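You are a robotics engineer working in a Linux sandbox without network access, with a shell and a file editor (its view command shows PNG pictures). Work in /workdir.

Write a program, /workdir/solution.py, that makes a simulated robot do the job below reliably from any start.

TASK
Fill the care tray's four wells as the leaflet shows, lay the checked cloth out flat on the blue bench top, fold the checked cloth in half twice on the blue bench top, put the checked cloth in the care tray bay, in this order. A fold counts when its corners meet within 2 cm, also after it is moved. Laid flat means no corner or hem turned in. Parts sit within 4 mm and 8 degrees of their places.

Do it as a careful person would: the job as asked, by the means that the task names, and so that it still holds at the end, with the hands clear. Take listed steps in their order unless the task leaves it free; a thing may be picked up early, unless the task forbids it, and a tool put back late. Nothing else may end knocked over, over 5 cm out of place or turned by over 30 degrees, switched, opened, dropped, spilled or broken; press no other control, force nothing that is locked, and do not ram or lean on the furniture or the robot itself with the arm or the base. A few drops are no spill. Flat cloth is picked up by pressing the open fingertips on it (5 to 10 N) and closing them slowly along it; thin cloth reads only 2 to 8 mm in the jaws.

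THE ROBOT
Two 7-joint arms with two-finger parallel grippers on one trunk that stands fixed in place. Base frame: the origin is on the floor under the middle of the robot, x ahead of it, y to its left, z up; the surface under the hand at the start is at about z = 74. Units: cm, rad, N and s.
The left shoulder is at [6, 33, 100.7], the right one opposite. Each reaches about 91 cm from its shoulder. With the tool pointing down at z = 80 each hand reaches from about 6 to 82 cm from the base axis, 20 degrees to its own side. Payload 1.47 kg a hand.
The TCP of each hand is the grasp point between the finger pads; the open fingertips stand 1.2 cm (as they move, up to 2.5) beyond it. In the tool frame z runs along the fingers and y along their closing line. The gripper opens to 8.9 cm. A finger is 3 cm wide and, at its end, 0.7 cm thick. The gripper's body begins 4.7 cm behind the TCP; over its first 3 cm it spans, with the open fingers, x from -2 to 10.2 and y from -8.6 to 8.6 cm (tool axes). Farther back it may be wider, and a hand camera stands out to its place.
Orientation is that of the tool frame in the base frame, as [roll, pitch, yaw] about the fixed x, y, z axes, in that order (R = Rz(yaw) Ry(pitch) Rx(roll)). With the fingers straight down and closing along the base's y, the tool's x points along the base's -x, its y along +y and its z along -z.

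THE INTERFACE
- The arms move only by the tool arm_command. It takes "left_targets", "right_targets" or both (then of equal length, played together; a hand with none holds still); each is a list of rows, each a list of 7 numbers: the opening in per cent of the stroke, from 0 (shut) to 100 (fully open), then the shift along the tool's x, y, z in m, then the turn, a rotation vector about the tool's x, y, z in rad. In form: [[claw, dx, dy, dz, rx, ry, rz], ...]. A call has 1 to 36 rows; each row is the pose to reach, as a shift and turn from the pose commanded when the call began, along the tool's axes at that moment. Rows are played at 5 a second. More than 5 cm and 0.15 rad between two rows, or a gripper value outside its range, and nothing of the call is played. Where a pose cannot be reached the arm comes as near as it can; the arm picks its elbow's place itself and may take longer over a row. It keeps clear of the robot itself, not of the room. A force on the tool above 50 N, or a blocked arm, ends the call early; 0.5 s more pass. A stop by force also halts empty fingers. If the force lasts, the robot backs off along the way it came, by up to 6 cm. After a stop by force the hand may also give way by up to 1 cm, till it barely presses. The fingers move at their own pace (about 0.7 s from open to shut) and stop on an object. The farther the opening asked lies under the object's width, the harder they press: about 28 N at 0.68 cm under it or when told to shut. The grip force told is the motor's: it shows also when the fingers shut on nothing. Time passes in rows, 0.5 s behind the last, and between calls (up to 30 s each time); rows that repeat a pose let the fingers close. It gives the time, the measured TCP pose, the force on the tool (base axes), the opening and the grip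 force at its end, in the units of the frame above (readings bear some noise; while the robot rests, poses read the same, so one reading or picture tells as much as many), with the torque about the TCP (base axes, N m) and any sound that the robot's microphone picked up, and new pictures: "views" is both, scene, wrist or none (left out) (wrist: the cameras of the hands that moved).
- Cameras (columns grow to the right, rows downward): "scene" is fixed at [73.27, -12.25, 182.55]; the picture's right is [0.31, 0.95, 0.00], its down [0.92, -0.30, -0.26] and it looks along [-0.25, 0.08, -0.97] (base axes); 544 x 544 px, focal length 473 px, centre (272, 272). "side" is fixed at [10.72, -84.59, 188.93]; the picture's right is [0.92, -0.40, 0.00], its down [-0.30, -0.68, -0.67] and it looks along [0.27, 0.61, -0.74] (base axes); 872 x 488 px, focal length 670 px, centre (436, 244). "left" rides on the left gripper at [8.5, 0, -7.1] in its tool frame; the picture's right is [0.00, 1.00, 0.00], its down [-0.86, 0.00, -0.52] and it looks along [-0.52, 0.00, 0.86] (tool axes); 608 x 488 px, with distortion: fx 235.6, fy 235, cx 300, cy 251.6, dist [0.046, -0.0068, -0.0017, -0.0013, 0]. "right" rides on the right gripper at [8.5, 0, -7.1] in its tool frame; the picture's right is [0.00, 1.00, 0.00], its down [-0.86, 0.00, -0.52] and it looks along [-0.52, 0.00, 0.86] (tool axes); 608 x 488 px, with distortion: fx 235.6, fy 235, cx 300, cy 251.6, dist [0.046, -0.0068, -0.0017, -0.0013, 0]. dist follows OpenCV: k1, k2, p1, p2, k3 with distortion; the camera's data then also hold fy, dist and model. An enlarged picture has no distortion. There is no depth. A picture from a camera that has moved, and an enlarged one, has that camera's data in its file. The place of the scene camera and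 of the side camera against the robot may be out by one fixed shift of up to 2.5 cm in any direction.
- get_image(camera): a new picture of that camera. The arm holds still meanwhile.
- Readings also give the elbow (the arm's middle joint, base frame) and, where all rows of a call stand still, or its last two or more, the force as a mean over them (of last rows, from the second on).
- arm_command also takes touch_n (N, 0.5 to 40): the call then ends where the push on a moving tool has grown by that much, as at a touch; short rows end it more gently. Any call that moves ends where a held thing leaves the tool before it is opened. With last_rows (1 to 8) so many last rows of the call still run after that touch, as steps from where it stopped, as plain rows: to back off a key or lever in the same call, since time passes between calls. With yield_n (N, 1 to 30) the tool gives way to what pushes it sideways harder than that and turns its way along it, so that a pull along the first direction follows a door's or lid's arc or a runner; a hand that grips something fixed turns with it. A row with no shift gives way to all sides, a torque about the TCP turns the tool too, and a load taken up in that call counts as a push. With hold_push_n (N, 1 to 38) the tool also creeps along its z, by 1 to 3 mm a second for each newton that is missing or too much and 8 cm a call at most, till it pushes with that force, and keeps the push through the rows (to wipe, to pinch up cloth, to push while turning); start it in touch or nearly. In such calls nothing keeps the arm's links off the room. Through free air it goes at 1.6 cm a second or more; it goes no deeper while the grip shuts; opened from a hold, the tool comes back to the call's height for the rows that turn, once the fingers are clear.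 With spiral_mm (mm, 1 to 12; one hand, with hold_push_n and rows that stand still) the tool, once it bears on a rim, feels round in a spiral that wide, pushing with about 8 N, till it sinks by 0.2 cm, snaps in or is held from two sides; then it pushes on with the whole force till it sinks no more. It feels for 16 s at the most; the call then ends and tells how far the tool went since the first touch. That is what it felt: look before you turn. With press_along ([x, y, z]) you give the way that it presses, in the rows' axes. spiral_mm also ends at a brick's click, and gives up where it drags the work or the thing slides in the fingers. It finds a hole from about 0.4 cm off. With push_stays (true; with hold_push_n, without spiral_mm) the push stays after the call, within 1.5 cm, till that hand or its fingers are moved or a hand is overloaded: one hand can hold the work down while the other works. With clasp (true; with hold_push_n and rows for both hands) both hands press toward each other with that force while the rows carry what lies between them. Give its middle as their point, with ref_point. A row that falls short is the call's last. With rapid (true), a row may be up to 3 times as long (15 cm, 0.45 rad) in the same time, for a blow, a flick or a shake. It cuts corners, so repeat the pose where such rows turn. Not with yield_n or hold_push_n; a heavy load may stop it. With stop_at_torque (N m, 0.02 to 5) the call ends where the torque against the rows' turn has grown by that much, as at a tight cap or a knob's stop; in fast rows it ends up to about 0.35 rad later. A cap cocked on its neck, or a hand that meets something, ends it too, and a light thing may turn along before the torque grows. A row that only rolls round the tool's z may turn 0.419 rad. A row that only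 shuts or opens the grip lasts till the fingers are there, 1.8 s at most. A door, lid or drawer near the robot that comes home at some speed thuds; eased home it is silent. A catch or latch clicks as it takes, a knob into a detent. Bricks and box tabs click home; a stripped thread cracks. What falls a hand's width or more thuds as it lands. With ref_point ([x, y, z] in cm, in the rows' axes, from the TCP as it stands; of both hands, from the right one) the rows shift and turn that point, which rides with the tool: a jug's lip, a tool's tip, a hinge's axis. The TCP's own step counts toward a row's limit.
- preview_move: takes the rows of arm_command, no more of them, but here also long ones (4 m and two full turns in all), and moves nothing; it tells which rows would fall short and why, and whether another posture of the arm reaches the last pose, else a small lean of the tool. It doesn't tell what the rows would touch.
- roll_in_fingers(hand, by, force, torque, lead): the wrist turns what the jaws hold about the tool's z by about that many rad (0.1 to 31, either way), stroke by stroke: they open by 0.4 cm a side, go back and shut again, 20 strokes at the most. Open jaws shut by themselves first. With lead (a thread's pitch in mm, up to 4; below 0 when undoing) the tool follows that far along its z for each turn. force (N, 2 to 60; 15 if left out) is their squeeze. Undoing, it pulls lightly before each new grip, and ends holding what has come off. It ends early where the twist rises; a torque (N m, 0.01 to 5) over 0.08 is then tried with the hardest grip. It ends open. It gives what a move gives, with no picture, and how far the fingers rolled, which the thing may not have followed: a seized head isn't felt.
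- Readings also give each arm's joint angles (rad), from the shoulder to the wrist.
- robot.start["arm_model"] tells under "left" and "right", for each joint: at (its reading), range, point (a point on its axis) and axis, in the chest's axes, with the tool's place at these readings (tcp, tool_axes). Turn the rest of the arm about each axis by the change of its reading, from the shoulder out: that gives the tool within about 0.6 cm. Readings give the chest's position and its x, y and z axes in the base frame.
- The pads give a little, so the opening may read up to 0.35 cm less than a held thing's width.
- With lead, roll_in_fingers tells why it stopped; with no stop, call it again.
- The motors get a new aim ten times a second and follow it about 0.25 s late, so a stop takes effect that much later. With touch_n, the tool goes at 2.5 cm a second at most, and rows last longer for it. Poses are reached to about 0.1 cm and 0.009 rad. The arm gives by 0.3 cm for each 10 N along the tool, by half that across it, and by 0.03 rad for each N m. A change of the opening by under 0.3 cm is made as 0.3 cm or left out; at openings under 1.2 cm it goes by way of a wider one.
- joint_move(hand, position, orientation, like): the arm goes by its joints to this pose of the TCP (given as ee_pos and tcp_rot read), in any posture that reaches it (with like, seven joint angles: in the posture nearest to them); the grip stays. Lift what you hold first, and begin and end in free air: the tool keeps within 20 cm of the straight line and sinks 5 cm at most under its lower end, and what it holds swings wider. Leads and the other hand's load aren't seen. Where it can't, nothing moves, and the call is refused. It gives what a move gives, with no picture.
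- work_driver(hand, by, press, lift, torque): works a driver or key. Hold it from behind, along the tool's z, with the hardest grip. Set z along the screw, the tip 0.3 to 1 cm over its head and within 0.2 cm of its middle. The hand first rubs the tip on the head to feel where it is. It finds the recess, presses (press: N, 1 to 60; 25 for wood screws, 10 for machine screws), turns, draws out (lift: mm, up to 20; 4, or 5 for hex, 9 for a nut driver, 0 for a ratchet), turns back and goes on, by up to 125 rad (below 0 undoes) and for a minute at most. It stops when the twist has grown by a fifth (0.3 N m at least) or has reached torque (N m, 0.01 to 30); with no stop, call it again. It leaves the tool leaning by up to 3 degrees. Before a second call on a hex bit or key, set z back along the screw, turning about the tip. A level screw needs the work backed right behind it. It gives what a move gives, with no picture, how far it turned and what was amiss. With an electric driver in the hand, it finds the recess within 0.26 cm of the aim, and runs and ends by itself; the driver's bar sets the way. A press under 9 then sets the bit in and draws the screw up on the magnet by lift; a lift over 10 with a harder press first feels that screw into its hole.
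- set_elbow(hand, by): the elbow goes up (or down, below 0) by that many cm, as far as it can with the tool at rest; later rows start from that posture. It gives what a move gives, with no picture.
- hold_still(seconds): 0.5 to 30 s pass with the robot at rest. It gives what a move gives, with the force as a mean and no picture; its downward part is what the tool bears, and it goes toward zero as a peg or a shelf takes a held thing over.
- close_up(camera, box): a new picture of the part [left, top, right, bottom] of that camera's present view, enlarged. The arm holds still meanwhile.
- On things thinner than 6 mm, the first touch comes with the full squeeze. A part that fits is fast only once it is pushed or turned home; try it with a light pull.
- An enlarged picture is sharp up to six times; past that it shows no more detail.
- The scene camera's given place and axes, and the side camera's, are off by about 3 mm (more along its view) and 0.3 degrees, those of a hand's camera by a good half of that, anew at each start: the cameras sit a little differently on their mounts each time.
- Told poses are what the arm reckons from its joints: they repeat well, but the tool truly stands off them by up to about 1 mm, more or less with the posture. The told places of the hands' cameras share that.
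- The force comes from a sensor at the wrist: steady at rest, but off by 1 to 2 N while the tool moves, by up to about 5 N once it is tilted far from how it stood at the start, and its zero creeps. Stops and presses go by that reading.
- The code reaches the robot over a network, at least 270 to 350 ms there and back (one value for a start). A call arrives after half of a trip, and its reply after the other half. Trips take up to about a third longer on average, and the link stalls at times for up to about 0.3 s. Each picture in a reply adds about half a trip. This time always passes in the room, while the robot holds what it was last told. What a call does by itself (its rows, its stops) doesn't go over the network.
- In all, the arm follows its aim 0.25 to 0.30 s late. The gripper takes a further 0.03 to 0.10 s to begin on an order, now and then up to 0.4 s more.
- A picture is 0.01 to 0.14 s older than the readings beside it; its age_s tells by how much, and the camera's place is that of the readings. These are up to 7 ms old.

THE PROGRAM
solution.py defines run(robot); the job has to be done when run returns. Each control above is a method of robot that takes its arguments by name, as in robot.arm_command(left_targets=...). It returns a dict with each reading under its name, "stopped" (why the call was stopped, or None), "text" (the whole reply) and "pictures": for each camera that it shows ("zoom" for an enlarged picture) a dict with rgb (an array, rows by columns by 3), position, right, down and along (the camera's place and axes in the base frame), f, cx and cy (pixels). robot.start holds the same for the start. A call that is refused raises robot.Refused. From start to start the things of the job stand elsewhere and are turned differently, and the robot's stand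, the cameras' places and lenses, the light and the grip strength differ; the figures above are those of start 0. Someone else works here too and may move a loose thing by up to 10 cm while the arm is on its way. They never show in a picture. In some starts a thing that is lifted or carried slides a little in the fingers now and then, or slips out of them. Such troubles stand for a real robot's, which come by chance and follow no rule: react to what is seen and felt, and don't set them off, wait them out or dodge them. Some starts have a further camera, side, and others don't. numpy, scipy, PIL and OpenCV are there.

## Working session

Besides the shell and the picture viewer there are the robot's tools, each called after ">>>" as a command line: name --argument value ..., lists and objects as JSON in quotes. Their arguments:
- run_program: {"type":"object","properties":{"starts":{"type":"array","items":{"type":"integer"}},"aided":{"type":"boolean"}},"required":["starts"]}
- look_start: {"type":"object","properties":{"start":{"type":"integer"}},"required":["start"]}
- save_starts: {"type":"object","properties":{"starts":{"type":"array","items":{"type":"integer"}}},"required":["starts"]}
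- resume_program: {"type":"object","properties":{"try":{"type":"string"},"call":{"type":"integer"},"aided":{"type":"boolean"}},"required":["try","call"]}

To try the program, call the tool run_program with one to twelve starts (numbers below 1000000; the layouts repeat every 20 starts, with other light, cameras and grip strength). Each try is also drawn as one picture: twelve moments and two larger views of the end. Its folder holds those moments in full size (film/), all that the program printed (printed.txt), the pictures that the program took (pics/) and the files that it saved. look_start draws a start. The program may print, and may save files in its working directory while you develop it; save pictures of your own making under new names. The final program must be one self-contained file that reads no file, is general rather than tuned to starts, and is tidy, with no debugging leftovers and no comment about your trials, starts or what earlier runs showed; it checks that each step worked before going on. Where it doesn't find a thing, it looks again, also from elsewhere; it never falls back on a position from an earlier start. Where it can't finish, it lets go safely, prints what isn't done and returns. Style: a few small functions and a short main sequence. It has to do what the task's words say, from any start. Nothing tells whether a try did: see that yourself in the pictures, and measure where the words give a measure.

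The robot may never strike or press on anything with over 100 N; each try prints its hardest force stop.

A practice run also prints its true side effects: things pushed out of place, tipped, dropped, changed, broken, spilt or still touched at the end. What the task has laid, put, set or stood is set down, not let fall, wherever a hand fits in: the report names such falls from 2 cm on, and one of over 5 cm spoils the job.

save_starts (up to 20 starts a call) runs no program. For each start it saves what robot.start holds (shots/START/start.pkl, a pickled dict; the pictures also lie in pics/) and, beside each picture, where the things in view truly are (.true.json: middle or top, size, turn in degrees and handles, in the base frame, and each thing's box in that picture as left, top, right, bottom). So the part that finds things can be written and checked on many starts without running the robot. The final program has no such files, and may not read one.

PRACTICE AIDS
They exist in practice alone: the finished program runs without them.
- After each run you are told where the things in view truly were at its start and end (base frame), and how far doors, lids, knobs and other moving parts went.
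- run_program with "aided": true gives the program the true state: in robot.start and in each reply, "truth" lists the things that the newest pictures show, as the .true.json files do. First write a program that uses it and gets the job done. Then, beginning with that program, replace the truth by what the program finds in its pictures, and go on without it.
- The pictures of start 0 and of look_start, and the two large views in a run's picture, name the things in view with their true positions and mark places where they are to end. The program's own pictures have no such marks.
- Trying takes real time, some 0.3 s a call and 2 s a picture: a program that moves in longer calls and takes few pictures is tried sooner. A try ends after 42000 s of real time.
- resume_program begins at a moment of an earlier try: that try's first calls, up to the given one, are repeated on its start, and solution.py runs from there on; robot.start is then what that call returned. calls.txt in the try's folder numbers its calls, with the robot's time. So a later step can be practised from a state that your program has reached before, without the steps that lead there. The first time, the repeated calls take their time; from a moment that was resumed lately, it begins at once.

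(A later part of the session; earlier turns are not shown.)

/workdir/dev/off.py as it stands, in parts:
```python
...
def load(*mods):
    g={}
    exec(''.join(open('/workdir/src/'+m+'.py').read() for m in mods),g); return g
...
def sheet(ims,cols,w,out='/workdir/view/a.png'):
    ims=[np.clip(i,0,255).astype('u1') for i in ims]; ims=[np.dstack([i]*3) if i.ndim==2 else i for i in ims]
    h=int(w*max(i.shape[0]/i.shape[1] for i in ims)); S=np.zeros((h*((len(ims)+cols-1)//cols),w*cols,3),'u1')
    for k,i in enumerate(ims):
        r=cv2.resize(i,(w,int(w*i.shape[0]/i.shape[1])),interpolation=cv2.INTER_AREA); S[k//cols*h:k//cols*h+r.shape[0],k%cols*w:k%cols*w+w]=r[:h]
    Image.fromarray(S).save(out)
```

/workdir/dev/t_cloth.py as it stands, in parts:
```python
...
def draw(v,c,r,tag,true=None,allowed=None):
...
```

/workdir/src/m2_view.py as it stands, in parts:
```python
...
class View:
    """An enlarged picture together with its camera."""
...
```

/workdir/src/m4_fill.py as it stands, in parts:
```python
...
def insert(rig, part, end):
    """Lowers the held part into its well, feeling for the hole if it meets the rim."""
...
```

```bash
cd /workdir && cat src/m5_cloth.py src/m6_spread.py dev/g1.py dev/dbg.py
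```

```text
# ---------------------------------------------------------------- seeing the cloth

CLOTH = 33.4         # the length of a hem
CHECK = CLOTH / 12   # from one red check to the next
FIRST_CHECK = 0.85   # from two of the hems to the first red check; from the other two it is half a period more
TRACE = 0.25         # between the points of an outline

# A place on a hem: the directions along the hem and into the cloth, the kinds (+1 or -1) of that hem and, at a
# corner, of the hem that runs inward, and how sure all this is.
Hold = namedtuple("Hold", "xy along inward kind side sure")


def cloth_mask(warm, green, light, allowed, cell):
    """The cloth among the allowed places. Its pale checks are told from worn paint by the edges round them."""
    allowed = ndimage.binary_erosion(allowed, iterations=3)
    bench = allowed & (warm - 0.15 * light - green < 0.08)
    allowed &= disc_mean(allowed & (green < -0.17) & (light > -2.2), 2.7, cell) > 0.005
    glare = np.maximum(light - np.percentile(light[bench], 97), 0) if bench.any() else 0
    unlike_bench = warm - 0.15 * light - green + 0.6 * glare * (warm > 0.1)
    marks = np.zeros(allowed.shape, np.int32)
    marks[ndimage.binary_erosion(~allowed | (unlike_bench < 0.08), border_value=1)] = 1
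    marks[ndimage.binary_erosion(allowed & (unlike_bench > 0.33), iterations=2)] = 2
    tones = np.dstack([np.minimum(unlike_bench, 0.45), 0.4 * light, 0 * light])
    cv2.watershed(np.clip(128 + 150 * tones, 0, 255).astype(np.uint8), marks)
    mask = largest(disc_mean(marks == 2, 0.3, cell) > 0.4)
    return ndimage.binary_fill_holes(disc_mean(disc_mean(mask, 1, cell) > 0.001, 1, cell) > 0.999)


class Cloth:
    """The cloth's outline and checks, as one picture shows them."""

    def __init__(self, view, places, allowed):
        warm, green, light = (cv2.GaussianBlur(tint, (0, 0), 1) for tint in view.tints(places, 0.2))
        self.origin, self.cell = places[0, 0], cell_of(places)
        self.red = (warm / 4 - green).astype(np.float32)
        self.mask = cloth_mask(warm, green, light, allowed & (view.colours(places, 0.2).max(2) > 0), self.cell)
        self.area = self.mask.sum() * self.cell ** 2
        if self.area > 50:
            self.centre = places[self.mask].mean(0)
            rim = max(cv2.findContours(self.mask.astype(np.uint8), cv2.RETR_EXTERNAL, cv2.CHAIN_APPROX_NONE)[0], key=len)
            rim = ndimage.gaussian_filter1d(places[rim[:, 0, 1], rim[:, 0, 0]], 2, axis=0, mode="wrap")
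            run = np.r_[0, np.cumsum(np.linalg.norm(np.diff(rim, axis=0), axis=1))]
            self.outline = np.c_[tuple(np.interp(np.arange(0, run[-1], TRACE), run, values) for values in rim.T)]

    def stretch(self, index, start, end):
        """The outline from so many cm past one of its points to so many."""
        steps = np.round(np.linspace(start, end, round(abs(end - start) / TRACE) + 1) / TRACE).astype(int)
        return self.outline.take(index + steps, axis=0, mode="wrap")

    def hem_match(self, origin, along, inward, depth):
        """Near +1 or -1 if the checks lie as they do beside a hem of that kind, else near 0."""
        ahead, deep = np.meshgrid(0.2 + np.arange(0, 2, 1 / 16) * CHECK, 0.2 + np.arange(0, depth, 1 / 16) * CHECK)
        cells = (origin + ahead[..., None] * along + deep[..., None] * inward - self.origin) / self.cell
        red = cv2.remap(self.red, cells[..., ::-1].astype(np.float32), None, cv2.INTER_LINEAR)
        return float(np.mean(red * np.cos(2 * np.pi * (deep - FIRST_CHECK) / CHECK)) / (0.42 * red.std() + 0.002))

    def tips(self, span=3):
        """The outline's sharp points: their index and the angle there."""
        before, after = (np.roll(self.outline, round(way * span / TRACE), axis=0) - self.outline for way in (1, -1))
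        angles = np.degrees(np.arctan2(cross(after, before), (after * before).sum(1))) % 360
        sharp = (angles == ndimage.minimum_filter1d(angles, round(span / TRACE), mode="wrap")) & (angles < 135)
        return [(index, angles[index]) for index in np.flatnonzero(sharp)]

    def corner(self, index):
        """The two holds at a sharp point of the outline, one for each of its hems."""
        (a, first), (b, second) = (line_through(self.stretch(index, way * 0.75, way * 4)) for way in (1, -1))
        xy = self.outline[index]
        if cross(first, second) > 0.5:
            xy = a + first * cross(b - a, second) / cross(first, second)
        one, other = self.hem_match(xy, first, second, 2), self.hem_match(xy, second, first, 2)
        sure = min(abs(one), abs(other), 1) * ramp(abs(first @ second), 0.6, 0.25) * ramp(length(xy - self.outline[index]), 1.4, 0.7)
        return (Hold(xy, first, second, np.sign(one), np.sign(other), sure),
                Hold(xy, second, first, np.sign(other), np.sign(one), sure))

    def hem_end(self, index, way, kind):
        """Follows a hem from a corner. The farthest hold on it, and how far along that is."""
        found = None, 0
        for run in np.arange(4, CLOTH - 3):
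            middle, along = line_through(self.stretch(index, way * (run - CHECK), way * (run + CHECK)))
            inward = turned(along, 90 * way)
            match = kind * self.hem_match(middle - CHECK * along, along, inward, 1)
            if match > 0.6:
                found = Hold(middle, -along, inward, kind, 0, min(match, 1)), run
            elif run > found[1] + 4:
                break
        return found

    def oblong(self):
        """The corners of the four straight sides that fit the outline, and how far each is from the cloth."""
        box = cv2.boxPoints(cv2.minAreaRect(self.outline.astype(np.float32))).astype(float)
        sides = []
        for a, b in zip(box, np.roll(box, -1, axis=0)):
            share, off = (self.outline - a) @ (b - a) / length(b - a) ** 2, np.abs(cross(self.outline - a, unit(b - a)))
            near = (np.abs(share - 0.5) < 0.42) & (off < 2.5)
            sides.append(line_through(self.outline[near]) if near.sum() > 20 else (a, unit(b - a)))
        corners = np.array([a + u * cross(b - a, v) / cross(u, v) for (a, u), (b, v) in zip(sides[-1:] + sides, sides)])
        return corners, np.linalg.norm(self.outline[:, None] - corners, axis=2).min(0)


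def cross(a, b):
    return a[..., 0] * b[..., 1] - a[..., 1] * b[..., 0]


def line_through(points):
    """The middle of some points, and the direction in which they run."""
    middle = points.mean(0)
    along = np.linalg.svd(points - middle)[2][0]
    return middle, along * np.sign(along @ (points[-1] - points[0]) + 1e-9)


# ---------------------------------------------------------------- handling the cloth

PARKED = {"left": spot((30, 52), 25, 40, 45), "right": spot((38, -42), 25, -15, 45)}
HEM_INSET, SIDE_INSET = 3.2, 1.7     # where a corner is pinched

# Where a hand pinches, which way from there is to lead when the cloth is laid, and the jaws' opening.
Pinch = namedtuple("Pinch", "xy facing opening")

Plan = namedtuple("Plan", "merit ways middle direction")

# A manner of laying held cloth down. The course is that of the fingertips: how far ahead of the laid cloth's
# middle, how high, and how far the wrist leads. The cover is the bench that it takes: how far ahead and to each side.
Laying = namedtuple("Laying", "course cover")
BY_TIP = Laying(((-23, 47, 0), (-23, 45, 0), (22, 3, 0), (24, 0.6, 0)), ((-22, 3), (0, 17), (27, 3)))
BY_HEM = Laying(((-23.5, 35, 0), (-23.5, 32, 0), (-10.5, 24, 0), (10.5, 4, 0), (13.5, 3, 0), (13.5, 0.4, 0)),
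                ((-23, 17), (0, 22), (17, 17)))


def park(rig, hand):
    if length(rig.at(hand)[:3] - PARKED[hand][:3]) > 3:
        rise(rig, hand, 18)
        rig.swing(hand, PARKED[hand]) or rig.move({hand: [PARKED[hand]]})


def look_at_cloth(rig, things, expected):
    """The cloth as seen from over its middle. The search begins where it is expected."""
    for centre in (expected, *np.array([(52., 35), (55, 5), (35, 25), (70, 25), (50, 55)])):
        for _ in range(3):
            hand, other = HANDS[::-1] if length(centre - SHOULDER["right"][:2]) < 78 else HANDS
            park(rig, other)
            rise(rig, hand, 18)
            outward = bearing(hand, centre)
            rig.swing(hand, vantage(centre - 9 * heading(outward), 35, outward, 100, 31))
            view, places = snapshot(rig, hand, centre, 32), grid(centre, 32, 0.1)
            things.note_bench(view, centre)
            cloth = Cloth(view, places, things.tray.distance(places) > 0)
            if cloth.area < 50:
                break
            if length(cloth.centre - centre) < 7:
                if DEBUG: show(rig, cloth)
                return cloth
            centre = cloth.centre
    raise Trouble("the cloth is not to be seen")


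def winding(hand, way):
    """How far the wrist winds up along a way whose yaws run on without a jump."""
    turns = np.array([s[3] - bearing(hand, s) for s in way])
    return np.abs(turns - turns[0] + wrap(turns[0])).max()


def best_way_round(things, hand, way, liking):
    """The half turn, if any, that gives a hand the most room at its way's first spot and keeps its wrist from its stop."""
    def merit(turn):
        turned_way = way + [0, 0, 0, turn, 0, 0, 0]
        room = things.room(hand_points(reaching(hand, turned_way[0])))
        return min(room - 1, 0, (160 - winding(hand, turned_way)) / 4) - liking * turn / 180 - winding(hand, turned_way) / 1000

    turn = max((0, 180), key=merit)
    return turn, merit(turn)


def home_of(things):
    """The middle of the part of the bench where both hands work best."""
    return np.array([max(48, things.near_edge + 20), max(things.tray.centre[1] + 42, 4)])


def best_middle(things, laying, courses, direction):
    """Where to lay the cloth for the most room and reach to spare, and a merit for that place."""
    home = home_of(things)
    middles = grid(home, 18, 1).reshape(-1, 2)
    cover = turned([(ahead, way * side) for ahead, side in laying.cover for way in (-1, 1)], direction)
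    margins = [things.free_bench(middles[:, None] + cover).min(1) - 1]
    for hand, course in courses.items():
        for s in [*course[1:], *np.linspace(course[-3], course[-1], 4)[1:3]]:
            leaning = s.copy()
            leaning[5:] += (8 if s[2] < 5 else 30) * heading(bearing(hand, s[:2] + home))
            margins.append(0.6 * reach_left(hand, leaning, middles))
            if s[2] < 25:
                margins.append(things.room(hand_points(s) + np.c_[middles, np.zeros(len(middles))][:, None]) - 1)
    merits = np.minimum(np.min(margins, axis=0), 2) - 0.05 * np.linalg.norm(middles - home, axis=1)
    return middles[np.argmax(merits)], merits.max()


def facing_of(pinches):
    """Which way pinches face together, and +1 or -1 if the left hand is then on the left or the right."""
    facing = angle_of(sum(heading(pinch.facing) for pinch in pinches.values()))
    if len(pinches) == 1:
        return facing, 0
    pair = angle_of(pinches["left"].xy - pinches["right"].xy)
    across = 1 if wrap(pair - facing) > 0 else -1
    return pair - 90 * across, across


def plans(things, pinches, laying, directions, width=0):
    """Plans to pinch the cloth and lay it toward each of some directions, the best first.

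    A hand's way leads over the cloth, onto it, up, over to the course, out to the full width and along the course."""
    facing, across = facing_of(pinches)
    span = min(width, np.ptp([pinch.xy @ heading(facing + 90) for pinch in pinches.values()]))
    found = []
    for rank, direction in enumerate(directions):
        ways, merit = {}, -0.15 * rank
        for hand, (xy, own, opening) in pinches.items():
            side = across * SIDE[hand]
            yaw = facing + 90 * side
            way = [spot(xy, height, yaw + wrap(own - facing), grip) for height, grip in ((16, opening), (0.5, opening), (4, 0))]
            way.append(spot(xy, laying.course[0][1], yaw, 0))
            for apart, (ahead, height, lead) in [(span, laying.course[0])] + [(width, point) for point in laying.course]:
                way.append(spot(home_of(things) + turned((ahead, side * apart / 2), direction), height,
                                yaw + wrap(direction - facing), 0, -lead * heading(direction)))
            way = np.array(way)
            turn, ease = best_way_round(things, hand, way[1:], 0.4 * abs(across) + 9 * (0 < span < 24))
            way[:, 3] += turn
            way[4:, :2] -= home_of(things)
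            ways[hand], merit = way, merit + ease
        middle, room = best_middle(things, laying, {hand: way[5:] for hand, way in ways.items()}, direction)
        for way in ways.values():
            way[4:, :2] += middle
        if all(winding(hand, way) < 170 and things.room(hand_points(way[1])) > 0 for hand, way in ways.items()):
            found.append(Plan(merit + room, ways, middle, direction))
    return sorted(found, key=lambda plan: -plan.merit)


def pinch_up(rig, spots):
    """Presses the open fingertips on the cloth and closes them along it. True if each hand then holds some."""
    if not rig.move({hand: [s] for hand, s in spots.items()}):
        return False
    spots = {hand: reaching(hand, s) for hand, s in spots.items()}
    opening = max(s[4] for s in spots.values())
    grips = [opening] * 3 + list(np.arange(opening - 7, 14, -7)) + [0] * 4
    rig.play({hand: [np.r_[s[:4], grip, s[5:]] for grip in grips] for hand, s in spots.items()}, hold_push_n=6)
    rig.move({hand: [rig.shifted(hand, up=0.3)] for hand in spots}, rest=2)
    if DEBUG: info(rig, spots, 'pinch')
    return holding(rig, spots)


def holding(rig, hands):
    return all(rig.opening(hand) > 0.08 for hand in hands)


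def let_go(rig, hands, opening=45):
    rig.move({hand: [rig.shifted(hand, grip=opening)] for hand in hands}, rest=1)
    rig.move({hand: [rig.shifted(hand, -8 * rig.pose(hand)[1][:2, 2], 8)] for hand in hands}, step=2)


def put_down(rig, ways):
    """Lays whatever still hangs from the hands on the bench, along the rest of their ways if they can."""
    if not rig.move({hand: way[-2:] for hand, way in ways.items()}, step=2):
        for hand in ways:
            rig.move({hand: [rig.shifted(hand, up=1.5 - rig.at(hand)[2])]}, step=2)
    let_go(rig, ways)


def relay(rig, choices, release=45):
    """Pinches the cloth, lifts it and lays it down, by the first plan that the arms can follow.

    Returns whether all went as planned, where the cloth now is, and the direction in which it was laid."""
    for merit, ways, middle, direction in choices[:6]:
        if rig.can_move(ways):
            break
    else:
        return False, None, None
    if DEBUG: print('  plan merit %.1f' % merit, middle, direction, {h: np.round(w[[1, 4, -1]][:, [0, 1, 3]]).tolist() for h, w in ways.items()})

    def follow(stage, **options):
        return rig.move({hand: way[stage] for hand, way in ways.items()}, **options) and holding(rig, ways)

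    rig.move({hand: way[:1] for hand, way in ways.items()})
    if not pinch_up(rig, {hand: way[1] for hand, way in ways.items()}):
        let_go(rig, ways)
        return False, np.mean([way[1, :2] for way in ways.values()], axis=0), None
    done = follow(slice(2, 5), step=3)
    if done and len(ways) == 2 and not follow(slice(5, 6), step=0.5, touch_n=5):
        slack = {hand: 0.7 * unit(way[4, :2] - way[5, :2]) + rig.at(hand)[:2] - way[5, :2] for hand, way in ways.items()}
        if DEBUG: print('  taut', slack)
        for hand, way in ways.items():
            way[5:, :2] += slack[hand]
    done = done and follow(slice(6, 7), step=3, rest=3)
    if DEBUG: cc(rig, 'hang'); info(rig, ways)
    done = done and follow(slice(7, None), step=2)
    if done:
        let_go(rig, ways, release)
    else:
        put_down(rig, ways)
    return done, middle, direction


def hem_pinch(hold):
    return Pinch(hold.xy + HEM_INSET * hold.inward + SIDE_INSET * abs(hold.side) * hold.along, angle_of(-hold.inward), 45)


def hem_holds(cloth):
    """Pairs of holds on one hem with their merit and the length of hem between the pinches, the best first."""
    corners = [(index, cloth.corner(index)) for index, _ in cloth.tips()]
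    corners = [(index, holds) for index, holds in corners if holds[0].sure > 0.55]
    pairs = []
    for a, b in combinations([hold for _, holds in corners for hold in holds], 2):
        join = unit(b.xy - a.xy)
        fit = min(a.along @ join, -b.along @ join)
        if a.kind == b.kind and a.side != b.side and fit > 0 and 20 < length(b.xy - a.xy) < CLOTH + 1.5:
            same_face = cross(a.along, a.inward) * cross(b.along, b.inward) < 0
            pairs.append((1 + a.sure + b.sure + fit - 2 * (not same_face), a, b, CLOTH - 2 * SIDE_INSET - 0.2))
    for index, holds in corners:
        for way, hold in zip((1, -1), holds):
            end, run = cloth.hem_end(index, way, hold.kind)
            if end and length(end.xy - hold.xy) > 17:
                pairs.append((hold.sure + run / CLOTH, hold, end, run - SIDE_INSET))
    return sorted(pairs, key=lambda pair: -pair[0])


def for_hands(a, b):
    """Shares two pinches out between the hands, by which lies more to the left."""
    return dict(zip(HANDS, sorted((a, b), key=lambda pinch: -pinch.xy[1])))


def reachable(things, pinches):
    return all(reach_left(hand, spot(p.xy, 0, 0, 0, 18 * heading(bearing(hand, p.xy))))[0] > 0
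               and things.free_bench(p.xy) > 1.5 for hand, p in pinches.items())


def hem_plans(things, a, b, width):
    pinches = for_hands(hem_pinch(a), hem_pinch(b))
    if not reachable(things, pinches):
        return []
    return plans(things, pinches, BY_HEM, np.array([90, 75, 105, 60, 120]) - 90 * facing_of(pinches)[1], width)


def tip_plans(things, cloth, tried):
    """Plans to lift the cloth by a sharp point of its outline, a true corner if one shows."""
    tips = []
    for index, angle in cloth.tips():
        xy = cloth.outline[index]
        inward = unit(cloth.stretch(index, -4, 4).mean(0) - xy)
        merit = 2 * ramp(cloth.corner(index)[0].sure, 0.5, 0.9) - angle / 100 - 0.02 * xy[0]
        tips.append((merit - 2 * sum(length(xy - old) < 5 for old in tried), Pinch(xy + 2.8 * inward, angle_of(-inward), 50)))
    for _, pinch in sorted(tips, key=lambda tip: -tip[0]):
        for hand in HANDS:
            if reachable(things, {hand: pinch}):
                yield plans(things, {hand: pinch}, BY_TIP, (90, 65, 115, 270, 245, 295))


def wipe(rig, things, a, b, distance=6):
    """Presses on two corners and draws the cloth their way, which pulls the pleats at its other end flat."""
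    pinches = for_hands(hem_pinch(a), hem_pinch(b))
    pair = angle_of(pinches["left"].xy - pinches["right"].xy)
    outward = -unit(a.inward + b.inward)
    starts = {hand: spot(p.xy + 0.5 * outward, 0.4, pair + 90 - 90 * SIDE[hand], 45) for hand, p in pinches.items()}
    for hand, s in starts.items():
        s[3] += best_way_round(things, hand, np.array([s + np.r_[distance * outward, 0, 0, 0, 0, 0], s]), 0.4)[0]
    if rig.move({hand: [s + [0, 0, 14, 0, 0, 0, 0], s] for hand, s in starts.items()}):
        pulls = {hand: np.r_[distance * outward + 0.5 * SIDE[hand] * heading(pair), 0, 0, 0, 0, 0] for hand in starts}
        rig.play({hand: [reaching(hand, s + share * pulls[hand]) for share in (0, 0, 0, 0.15, 0.3, 0.5, 0.7, 0.85, 1, 1)]
                  for hand, s in starts.items()}, hold_push_n=4)
        if DEBUG: info(rig, starts, 'wipe')
    rig.move({hand: [rig.shifted(hand, up=8)] for hand in starts}, step=3)
    return distance * outward


def sides_of(corners):
    return np.linalg.norm(corners - np.roll(corners, -1, axis=0), axis=1)


def lies_flat(cloth):
    corners, gaps = cloth.oblong()
    return cloth.area > 0.97 * CLOTH ** 2 and sides_of(corners).min() > CLOTH - 0.8 and gaps.max() < 0.9


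def spread(rig, things, expected):
    """Lifts and lays the cloth, by a tip at first and by a hem once one shows, till it lies flat."""
    laid_toward, tried = None, []
    for _ in range(ROUNDS):
        cloth = look_at_cloth(rig, things, expected)
        if lies_flat(cloth):
            return cloth
        pairs = hem_holds(cloth)
        trailing = [(a, b) for _, a, b, _ in pairs if b.side and laid_toward is not None
                    and a.inward @ heading(laid_toward) > 0.8 and cloth.area > 0.86 * CLOTH ** 2]
        if trailing:
            if DEBUG: say('WIPE')
            expected, laid_toward = cloth.centre + wipe(rig, things, *trailing[0]), None
            continue
        for choices in chain((hem_plans(things, *pair[1:]) for pair in pairs), tip_plans(things, cloth, tried)):
            done, expected, direction = relay(rig, choices)
            if expected is not None:
                if DEBUG: say('LAID' if done else 'FAILED', list(choices[0][1]), direction)
                laid_toward = direction if done and len(choices[0][1]) == 2 else None
                tried = tried + [way[1, :2] for way in choices[0][1].values()] if direction is None else []
                break
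        else:
            raise Trouble("the cloth lies where it cannot be picked up")
    raise Trouble("the cloth does not lie flat")
ROUNDS=6
def run(robot):
    rig=Rig(robot); things=Things()
    park(rig,'left')
    try:
        survey(rig,things); calibrate(rig,things)
        for part in PARTS: fill_well(rig,things,part)
        say('filled',_n[0],rig.now['t'],'near',things.near_edge,'lens',rig.lens_error['right'].round(2).tolist(),things.tray,things.leaflet)
        spread(rig,things,np.array([52,35.])); say('FLAT')
    except Trouble as e: say('TROUBLE',e)
# ---- debugging helpers (not part of the final program)
import builtins
def print(*a):
    with open('log.txt','a') as f: builtins.print(*a,file=f)
def say(*a):
    print(*a); builtins.print(*a)
def err(rig,part,well):
    try:
        t=tr(rig,part.name); print('  TRUE',part.name,np.round(np.array(t['centre'][:2])-well,2),'foot',t['foot_top_z'][0],'tilt',t['tilt'],'t',rig.now['t'])
    except Exception as e: pass
_call=Rig.call
_n=[0]
def _dbg_call(self,control,**a):
    _n[0]+=1; r=_call(self,control,**a)
    if r.get('truth'): self.truth=r['truth']
    if r.get('stopped'): print('   STOP call %d t=%s'%(_n[0],r.get('t')),r['stopped'][:90])
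    sh=[k+': '+str(v)[:110] for k,v in r.items() if 'short' in k]
    if sh and control!='preview_move': print('   SHORT',sh)
    return r
Rig.call=_dbg_call
def tr(rig,name='checked cloth'):
    return [t for t in getattr(rig,'truth',None) or rig.robot.start['truth'] if t['name']==name][0]
def cc(rig,tag=''):
    c=tr(rig); print('  ',tag,'t',rig.now['t'],'corners',c['own_corners'],'open',c['lies_open'],'top',c['top_z']); return np.array(c['own_corners'])[:,:2]
def info(rig,hs=HANDS,tag=''):
    for h in hs: print('  ',tag,h,np.round(rig.at(h),1).tolist(),'F',rig.now[h+'_force'],'open',rig.opening(h),'ff',rig.now[h+'_finger_force'],'q',np.round(rig.now[h+'_joint angles'],1).tolist())
def fz(rig,hs=HANDS):
    for h in hs: rig.call('close_up',camera=h,box=[200,190,400,340])
def top(rig,h,xy):
    a=bearing(h,xy)
    if not rig.move({h:[spot(np.array(xy)-10.3*heading(a),30.4,a,100,31*heading(a))]}): print('top short')
    return rig.call('close_up',camera=h,box=[130,30,470,310])['pictures']['zoom']
def show(rig,cloth):
    import pickle
    try: t=tr(rig); k=np.array(t['own_corners']); op=t['lies_open']
    except Exception: k=np.zeros((4,3)); op=None
    c,g=cloth.oblong()
    print('LOOK call',_n[0],'t',rig.now['t'],'area %.0f'%(100*cloth.area/CLOTH**2),'true',op,k.tolist(),'sides',sides_of(c).round(1),'gaps',g.round(1))
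    builtins.print('look %d t=%d area %.0f true %s'%(_n[0],rig.now['t'],100*cloth.area/CLOTH**2,op),end=' ')
    _looks.append(dict(call=_n[0],true=k,pic=_last[0],centre=cloth.centre,op=op)); pickle.dump(_looks,open('looks.pkl','wb'))
_looks=[]; _last=[None]
_snap=snapshot
def snapshot(*a,**k):
    _last[0]=v=_snap(*a,**k); _last[0]=dict(v.__dict__,rgb=v.rgb.astype('u1')); return v
```

```bash
cd /workdir && cat dev/t_cloth.py dev/off.py; cat mk.sh mont.py; ls runs/038_start0 runs/038_start18 | head -40
```

```text
import sys; sys.path.insert(0,'/workdir/dev')
from off import *
g=load('m0_head','m1_motion','m2_view','m3_find','m5_cloth'); globals().update(g)
def draw(v,c,r,tag,true=None,allowed=None):
    P=grid(c,r,0.1); cl=Cloth(v,P,np.ones(P.shape[:2],bool) if allowed is None else allowed(P))
    im=(255*(v.colours(P,0.2)/255)**0.7)[::-1,::-1].astype('u1').copy()
    px=lambda p:(int((c[1]+r-p[1])*10),int((c[0]+r-p[0])*10))
    cv2.putText(im,tag+' %d%%'%(cl.area/CLOTH**2*100),(3,16),0,.6,(255,255,0),2)
    if cl.area<=50: return im
    cv2.polylines(im,[np.array([px(p) for p in cl.outline])],True,(0,255,0),1)
    for k in true if true is not None else []: cv2.circle(im,px(k),6,(255,0,255),2)
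    for i,a in cl.tips():
        hs=cl.corner(i); h=hs[0]; col=(255,255,0) if h.sure>0.5 else (0,0,0)
        cv2.putText(im,'%.1f%s%s'%(h.sure,'-+'[int(h.kind>0)],'-+'[int(h.side>0)]),(px(h.xy)[0]-20,px(h.xy)[1]-6),0,.55,col,2)
        if h.sure>0.5:
            for way,hh in zip((1,-1),hs):
                e,run=cl.hem_end(i,way,hh.kind)
                if e: cv2.line(im,px(hh.xy+.5*hh.inward),px(e.xy+.5*e.inward),(0,255,255),2)
    return im
def centre_of(v):
    d=v.axes.T@np.r_[(np.array(v.rgb.shape[1::-1])/2-v.middle)/v.focus,1]; return v.eye[:2]+d[:2]*v.eye[2]/-d[2]
if __name__=='__main__':
    ims=[]
    for f in '005_start0/pics/027 006_start0/pics/049 008_start0/pics/088 009_start0/pics/114 017_start0/pics/108 017_start0/pics/151 017_start0/pics/192 018_start0/pics/110 018_start0/pics/117 025_start0/pics/138'.split():
        v=View(pic(f'/workdir/runs/{f}_zoom.png')); ims.append(draw(v,centre_of(v),26,f[:3]))
    for n in (0,2,3,4,5,6,11,14,16,19):
        T=truth(n); v=View(pic(zooms(n)[1])); ims.append(draw(v,np.array(T['checked cloth']['centre'][:2]),20,str(n),T['checked cloth']['own_corners']))
    sheet(ims,5,370)
import json,glob,pickle,numpy as np,cv2,os
from PIL import Image
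def load(*mods):
    g={}
    exec(''.join(open('/workdir/src/'+m+'.py').read() for m in mods),g); return g
def pic(f):
    j=json.load(open(f[:-4]+'.json')); j['rgb']=np.array(Image.open(f).convert('RGB')); return j
def zooms(n): return sorted(glob.glob(f'/workdir/data/{n}/pics/*zoom.png'))
def truth(n): return pickle.load(open(f'/workdir/data/{n}/truth.pkl','rb'))
def sheet(ims,cols,w,out='/workdir/view/a.png'):
    ims=[np.clip(i,0,255).astype('u1') for i in ims]; ims=[np.dstack([i]*3) if i.ndim==2 else i for i in ims]
    h=int(w*max(i.shape[0]/i.shape[1] for i in ims)); S=np.zeros((h*((len(ims)+cols-1)//cols),w*cols,3),'u1')
    for k,i in enumerate(ims):
        r=cv2.resize(i,(w,int(w*i.shape[0]/i.shape[1])),interpolation=cv2.INTER_AREA); S[k//cols*h:k//cols*h+r.shape[0],k%cols*w:k%cols*w+w]=r[:h]
    Image.fromarray(S).save(out)
#!/bin/bash
cat "$@" > /workdir/solution.py
import sys,glob
from PIL import Image,ImageDraw
import os
def mont(files,out,cols=3,w=520):
    ims=[Image.open(f).convert('RGB') for f in files]
    ims=[im.resize((w,int(im.height*w/im.width)),Image.LANCZOS) for im in ims]
    rows=[ims[i:i+cols] for i in range(0,len(ims),cols)]
    H=sum(max(i.height for i in r) for r in rows)
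    W=Image.new('RGB',(w*min(cols,len(ims)),H)); y=0;k=0
    for r in rows:
        for j,im in enumerate(r):
            W.paste(im,(j*w,y)); ImageDraw.Draw(W).text((j*w+3,y+3),'/'.join(files[k].split('/')[-2:]),fill=(255,255,0)); k+=1
        y+=max(i.height for i in r)
    W.save(out)
if __name__=='__main__':
    cols=int(sys.argv[1]); w=int(sys.argv[2])
    mont(sys.argv[3:],'/workdir/view/a.png',cols,w)
runs/038_start0:
calls.txt
film
film.png
log.txt
looks.pkl
pics
printed.txt
solution.py

runs/038_start18:
calls.txt
film
film.png
log.txt
pics
printed.txt
solution.py
```

```bash
cd /workdir && cat > dev/looks.py <<'EOF'
import sys; sys.path.insert(0,'/workdir/dev')
from t_cloth import *
def mk(d):
    v=View.__new__(View); v.__dict__.update(d); v.rgb=v.rgb.astype(np.float32); return v
ims=[]; cols=int(sys.argv[1]); w=int(sys.argv[2])
for r in sys.argv[3:]:
    L=pickle.load(open(f'/workdir/runs/{r}/looks.pkl','rb'))
    for l in L: ims.append(draw(mk(l['pic']),np.array(l['centre']),27,r[9:]+':%d'%l['call'],l['true']))
    while len(ims)%cols: ims.append(np.zeros((10,10,3),'u1'))
sheet(ims,cols,w)
EOF
python dev/looks.py 6 330 038_start0 038_start4 038_start8 038_start14 038_start9
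```

```text
(no output)
```

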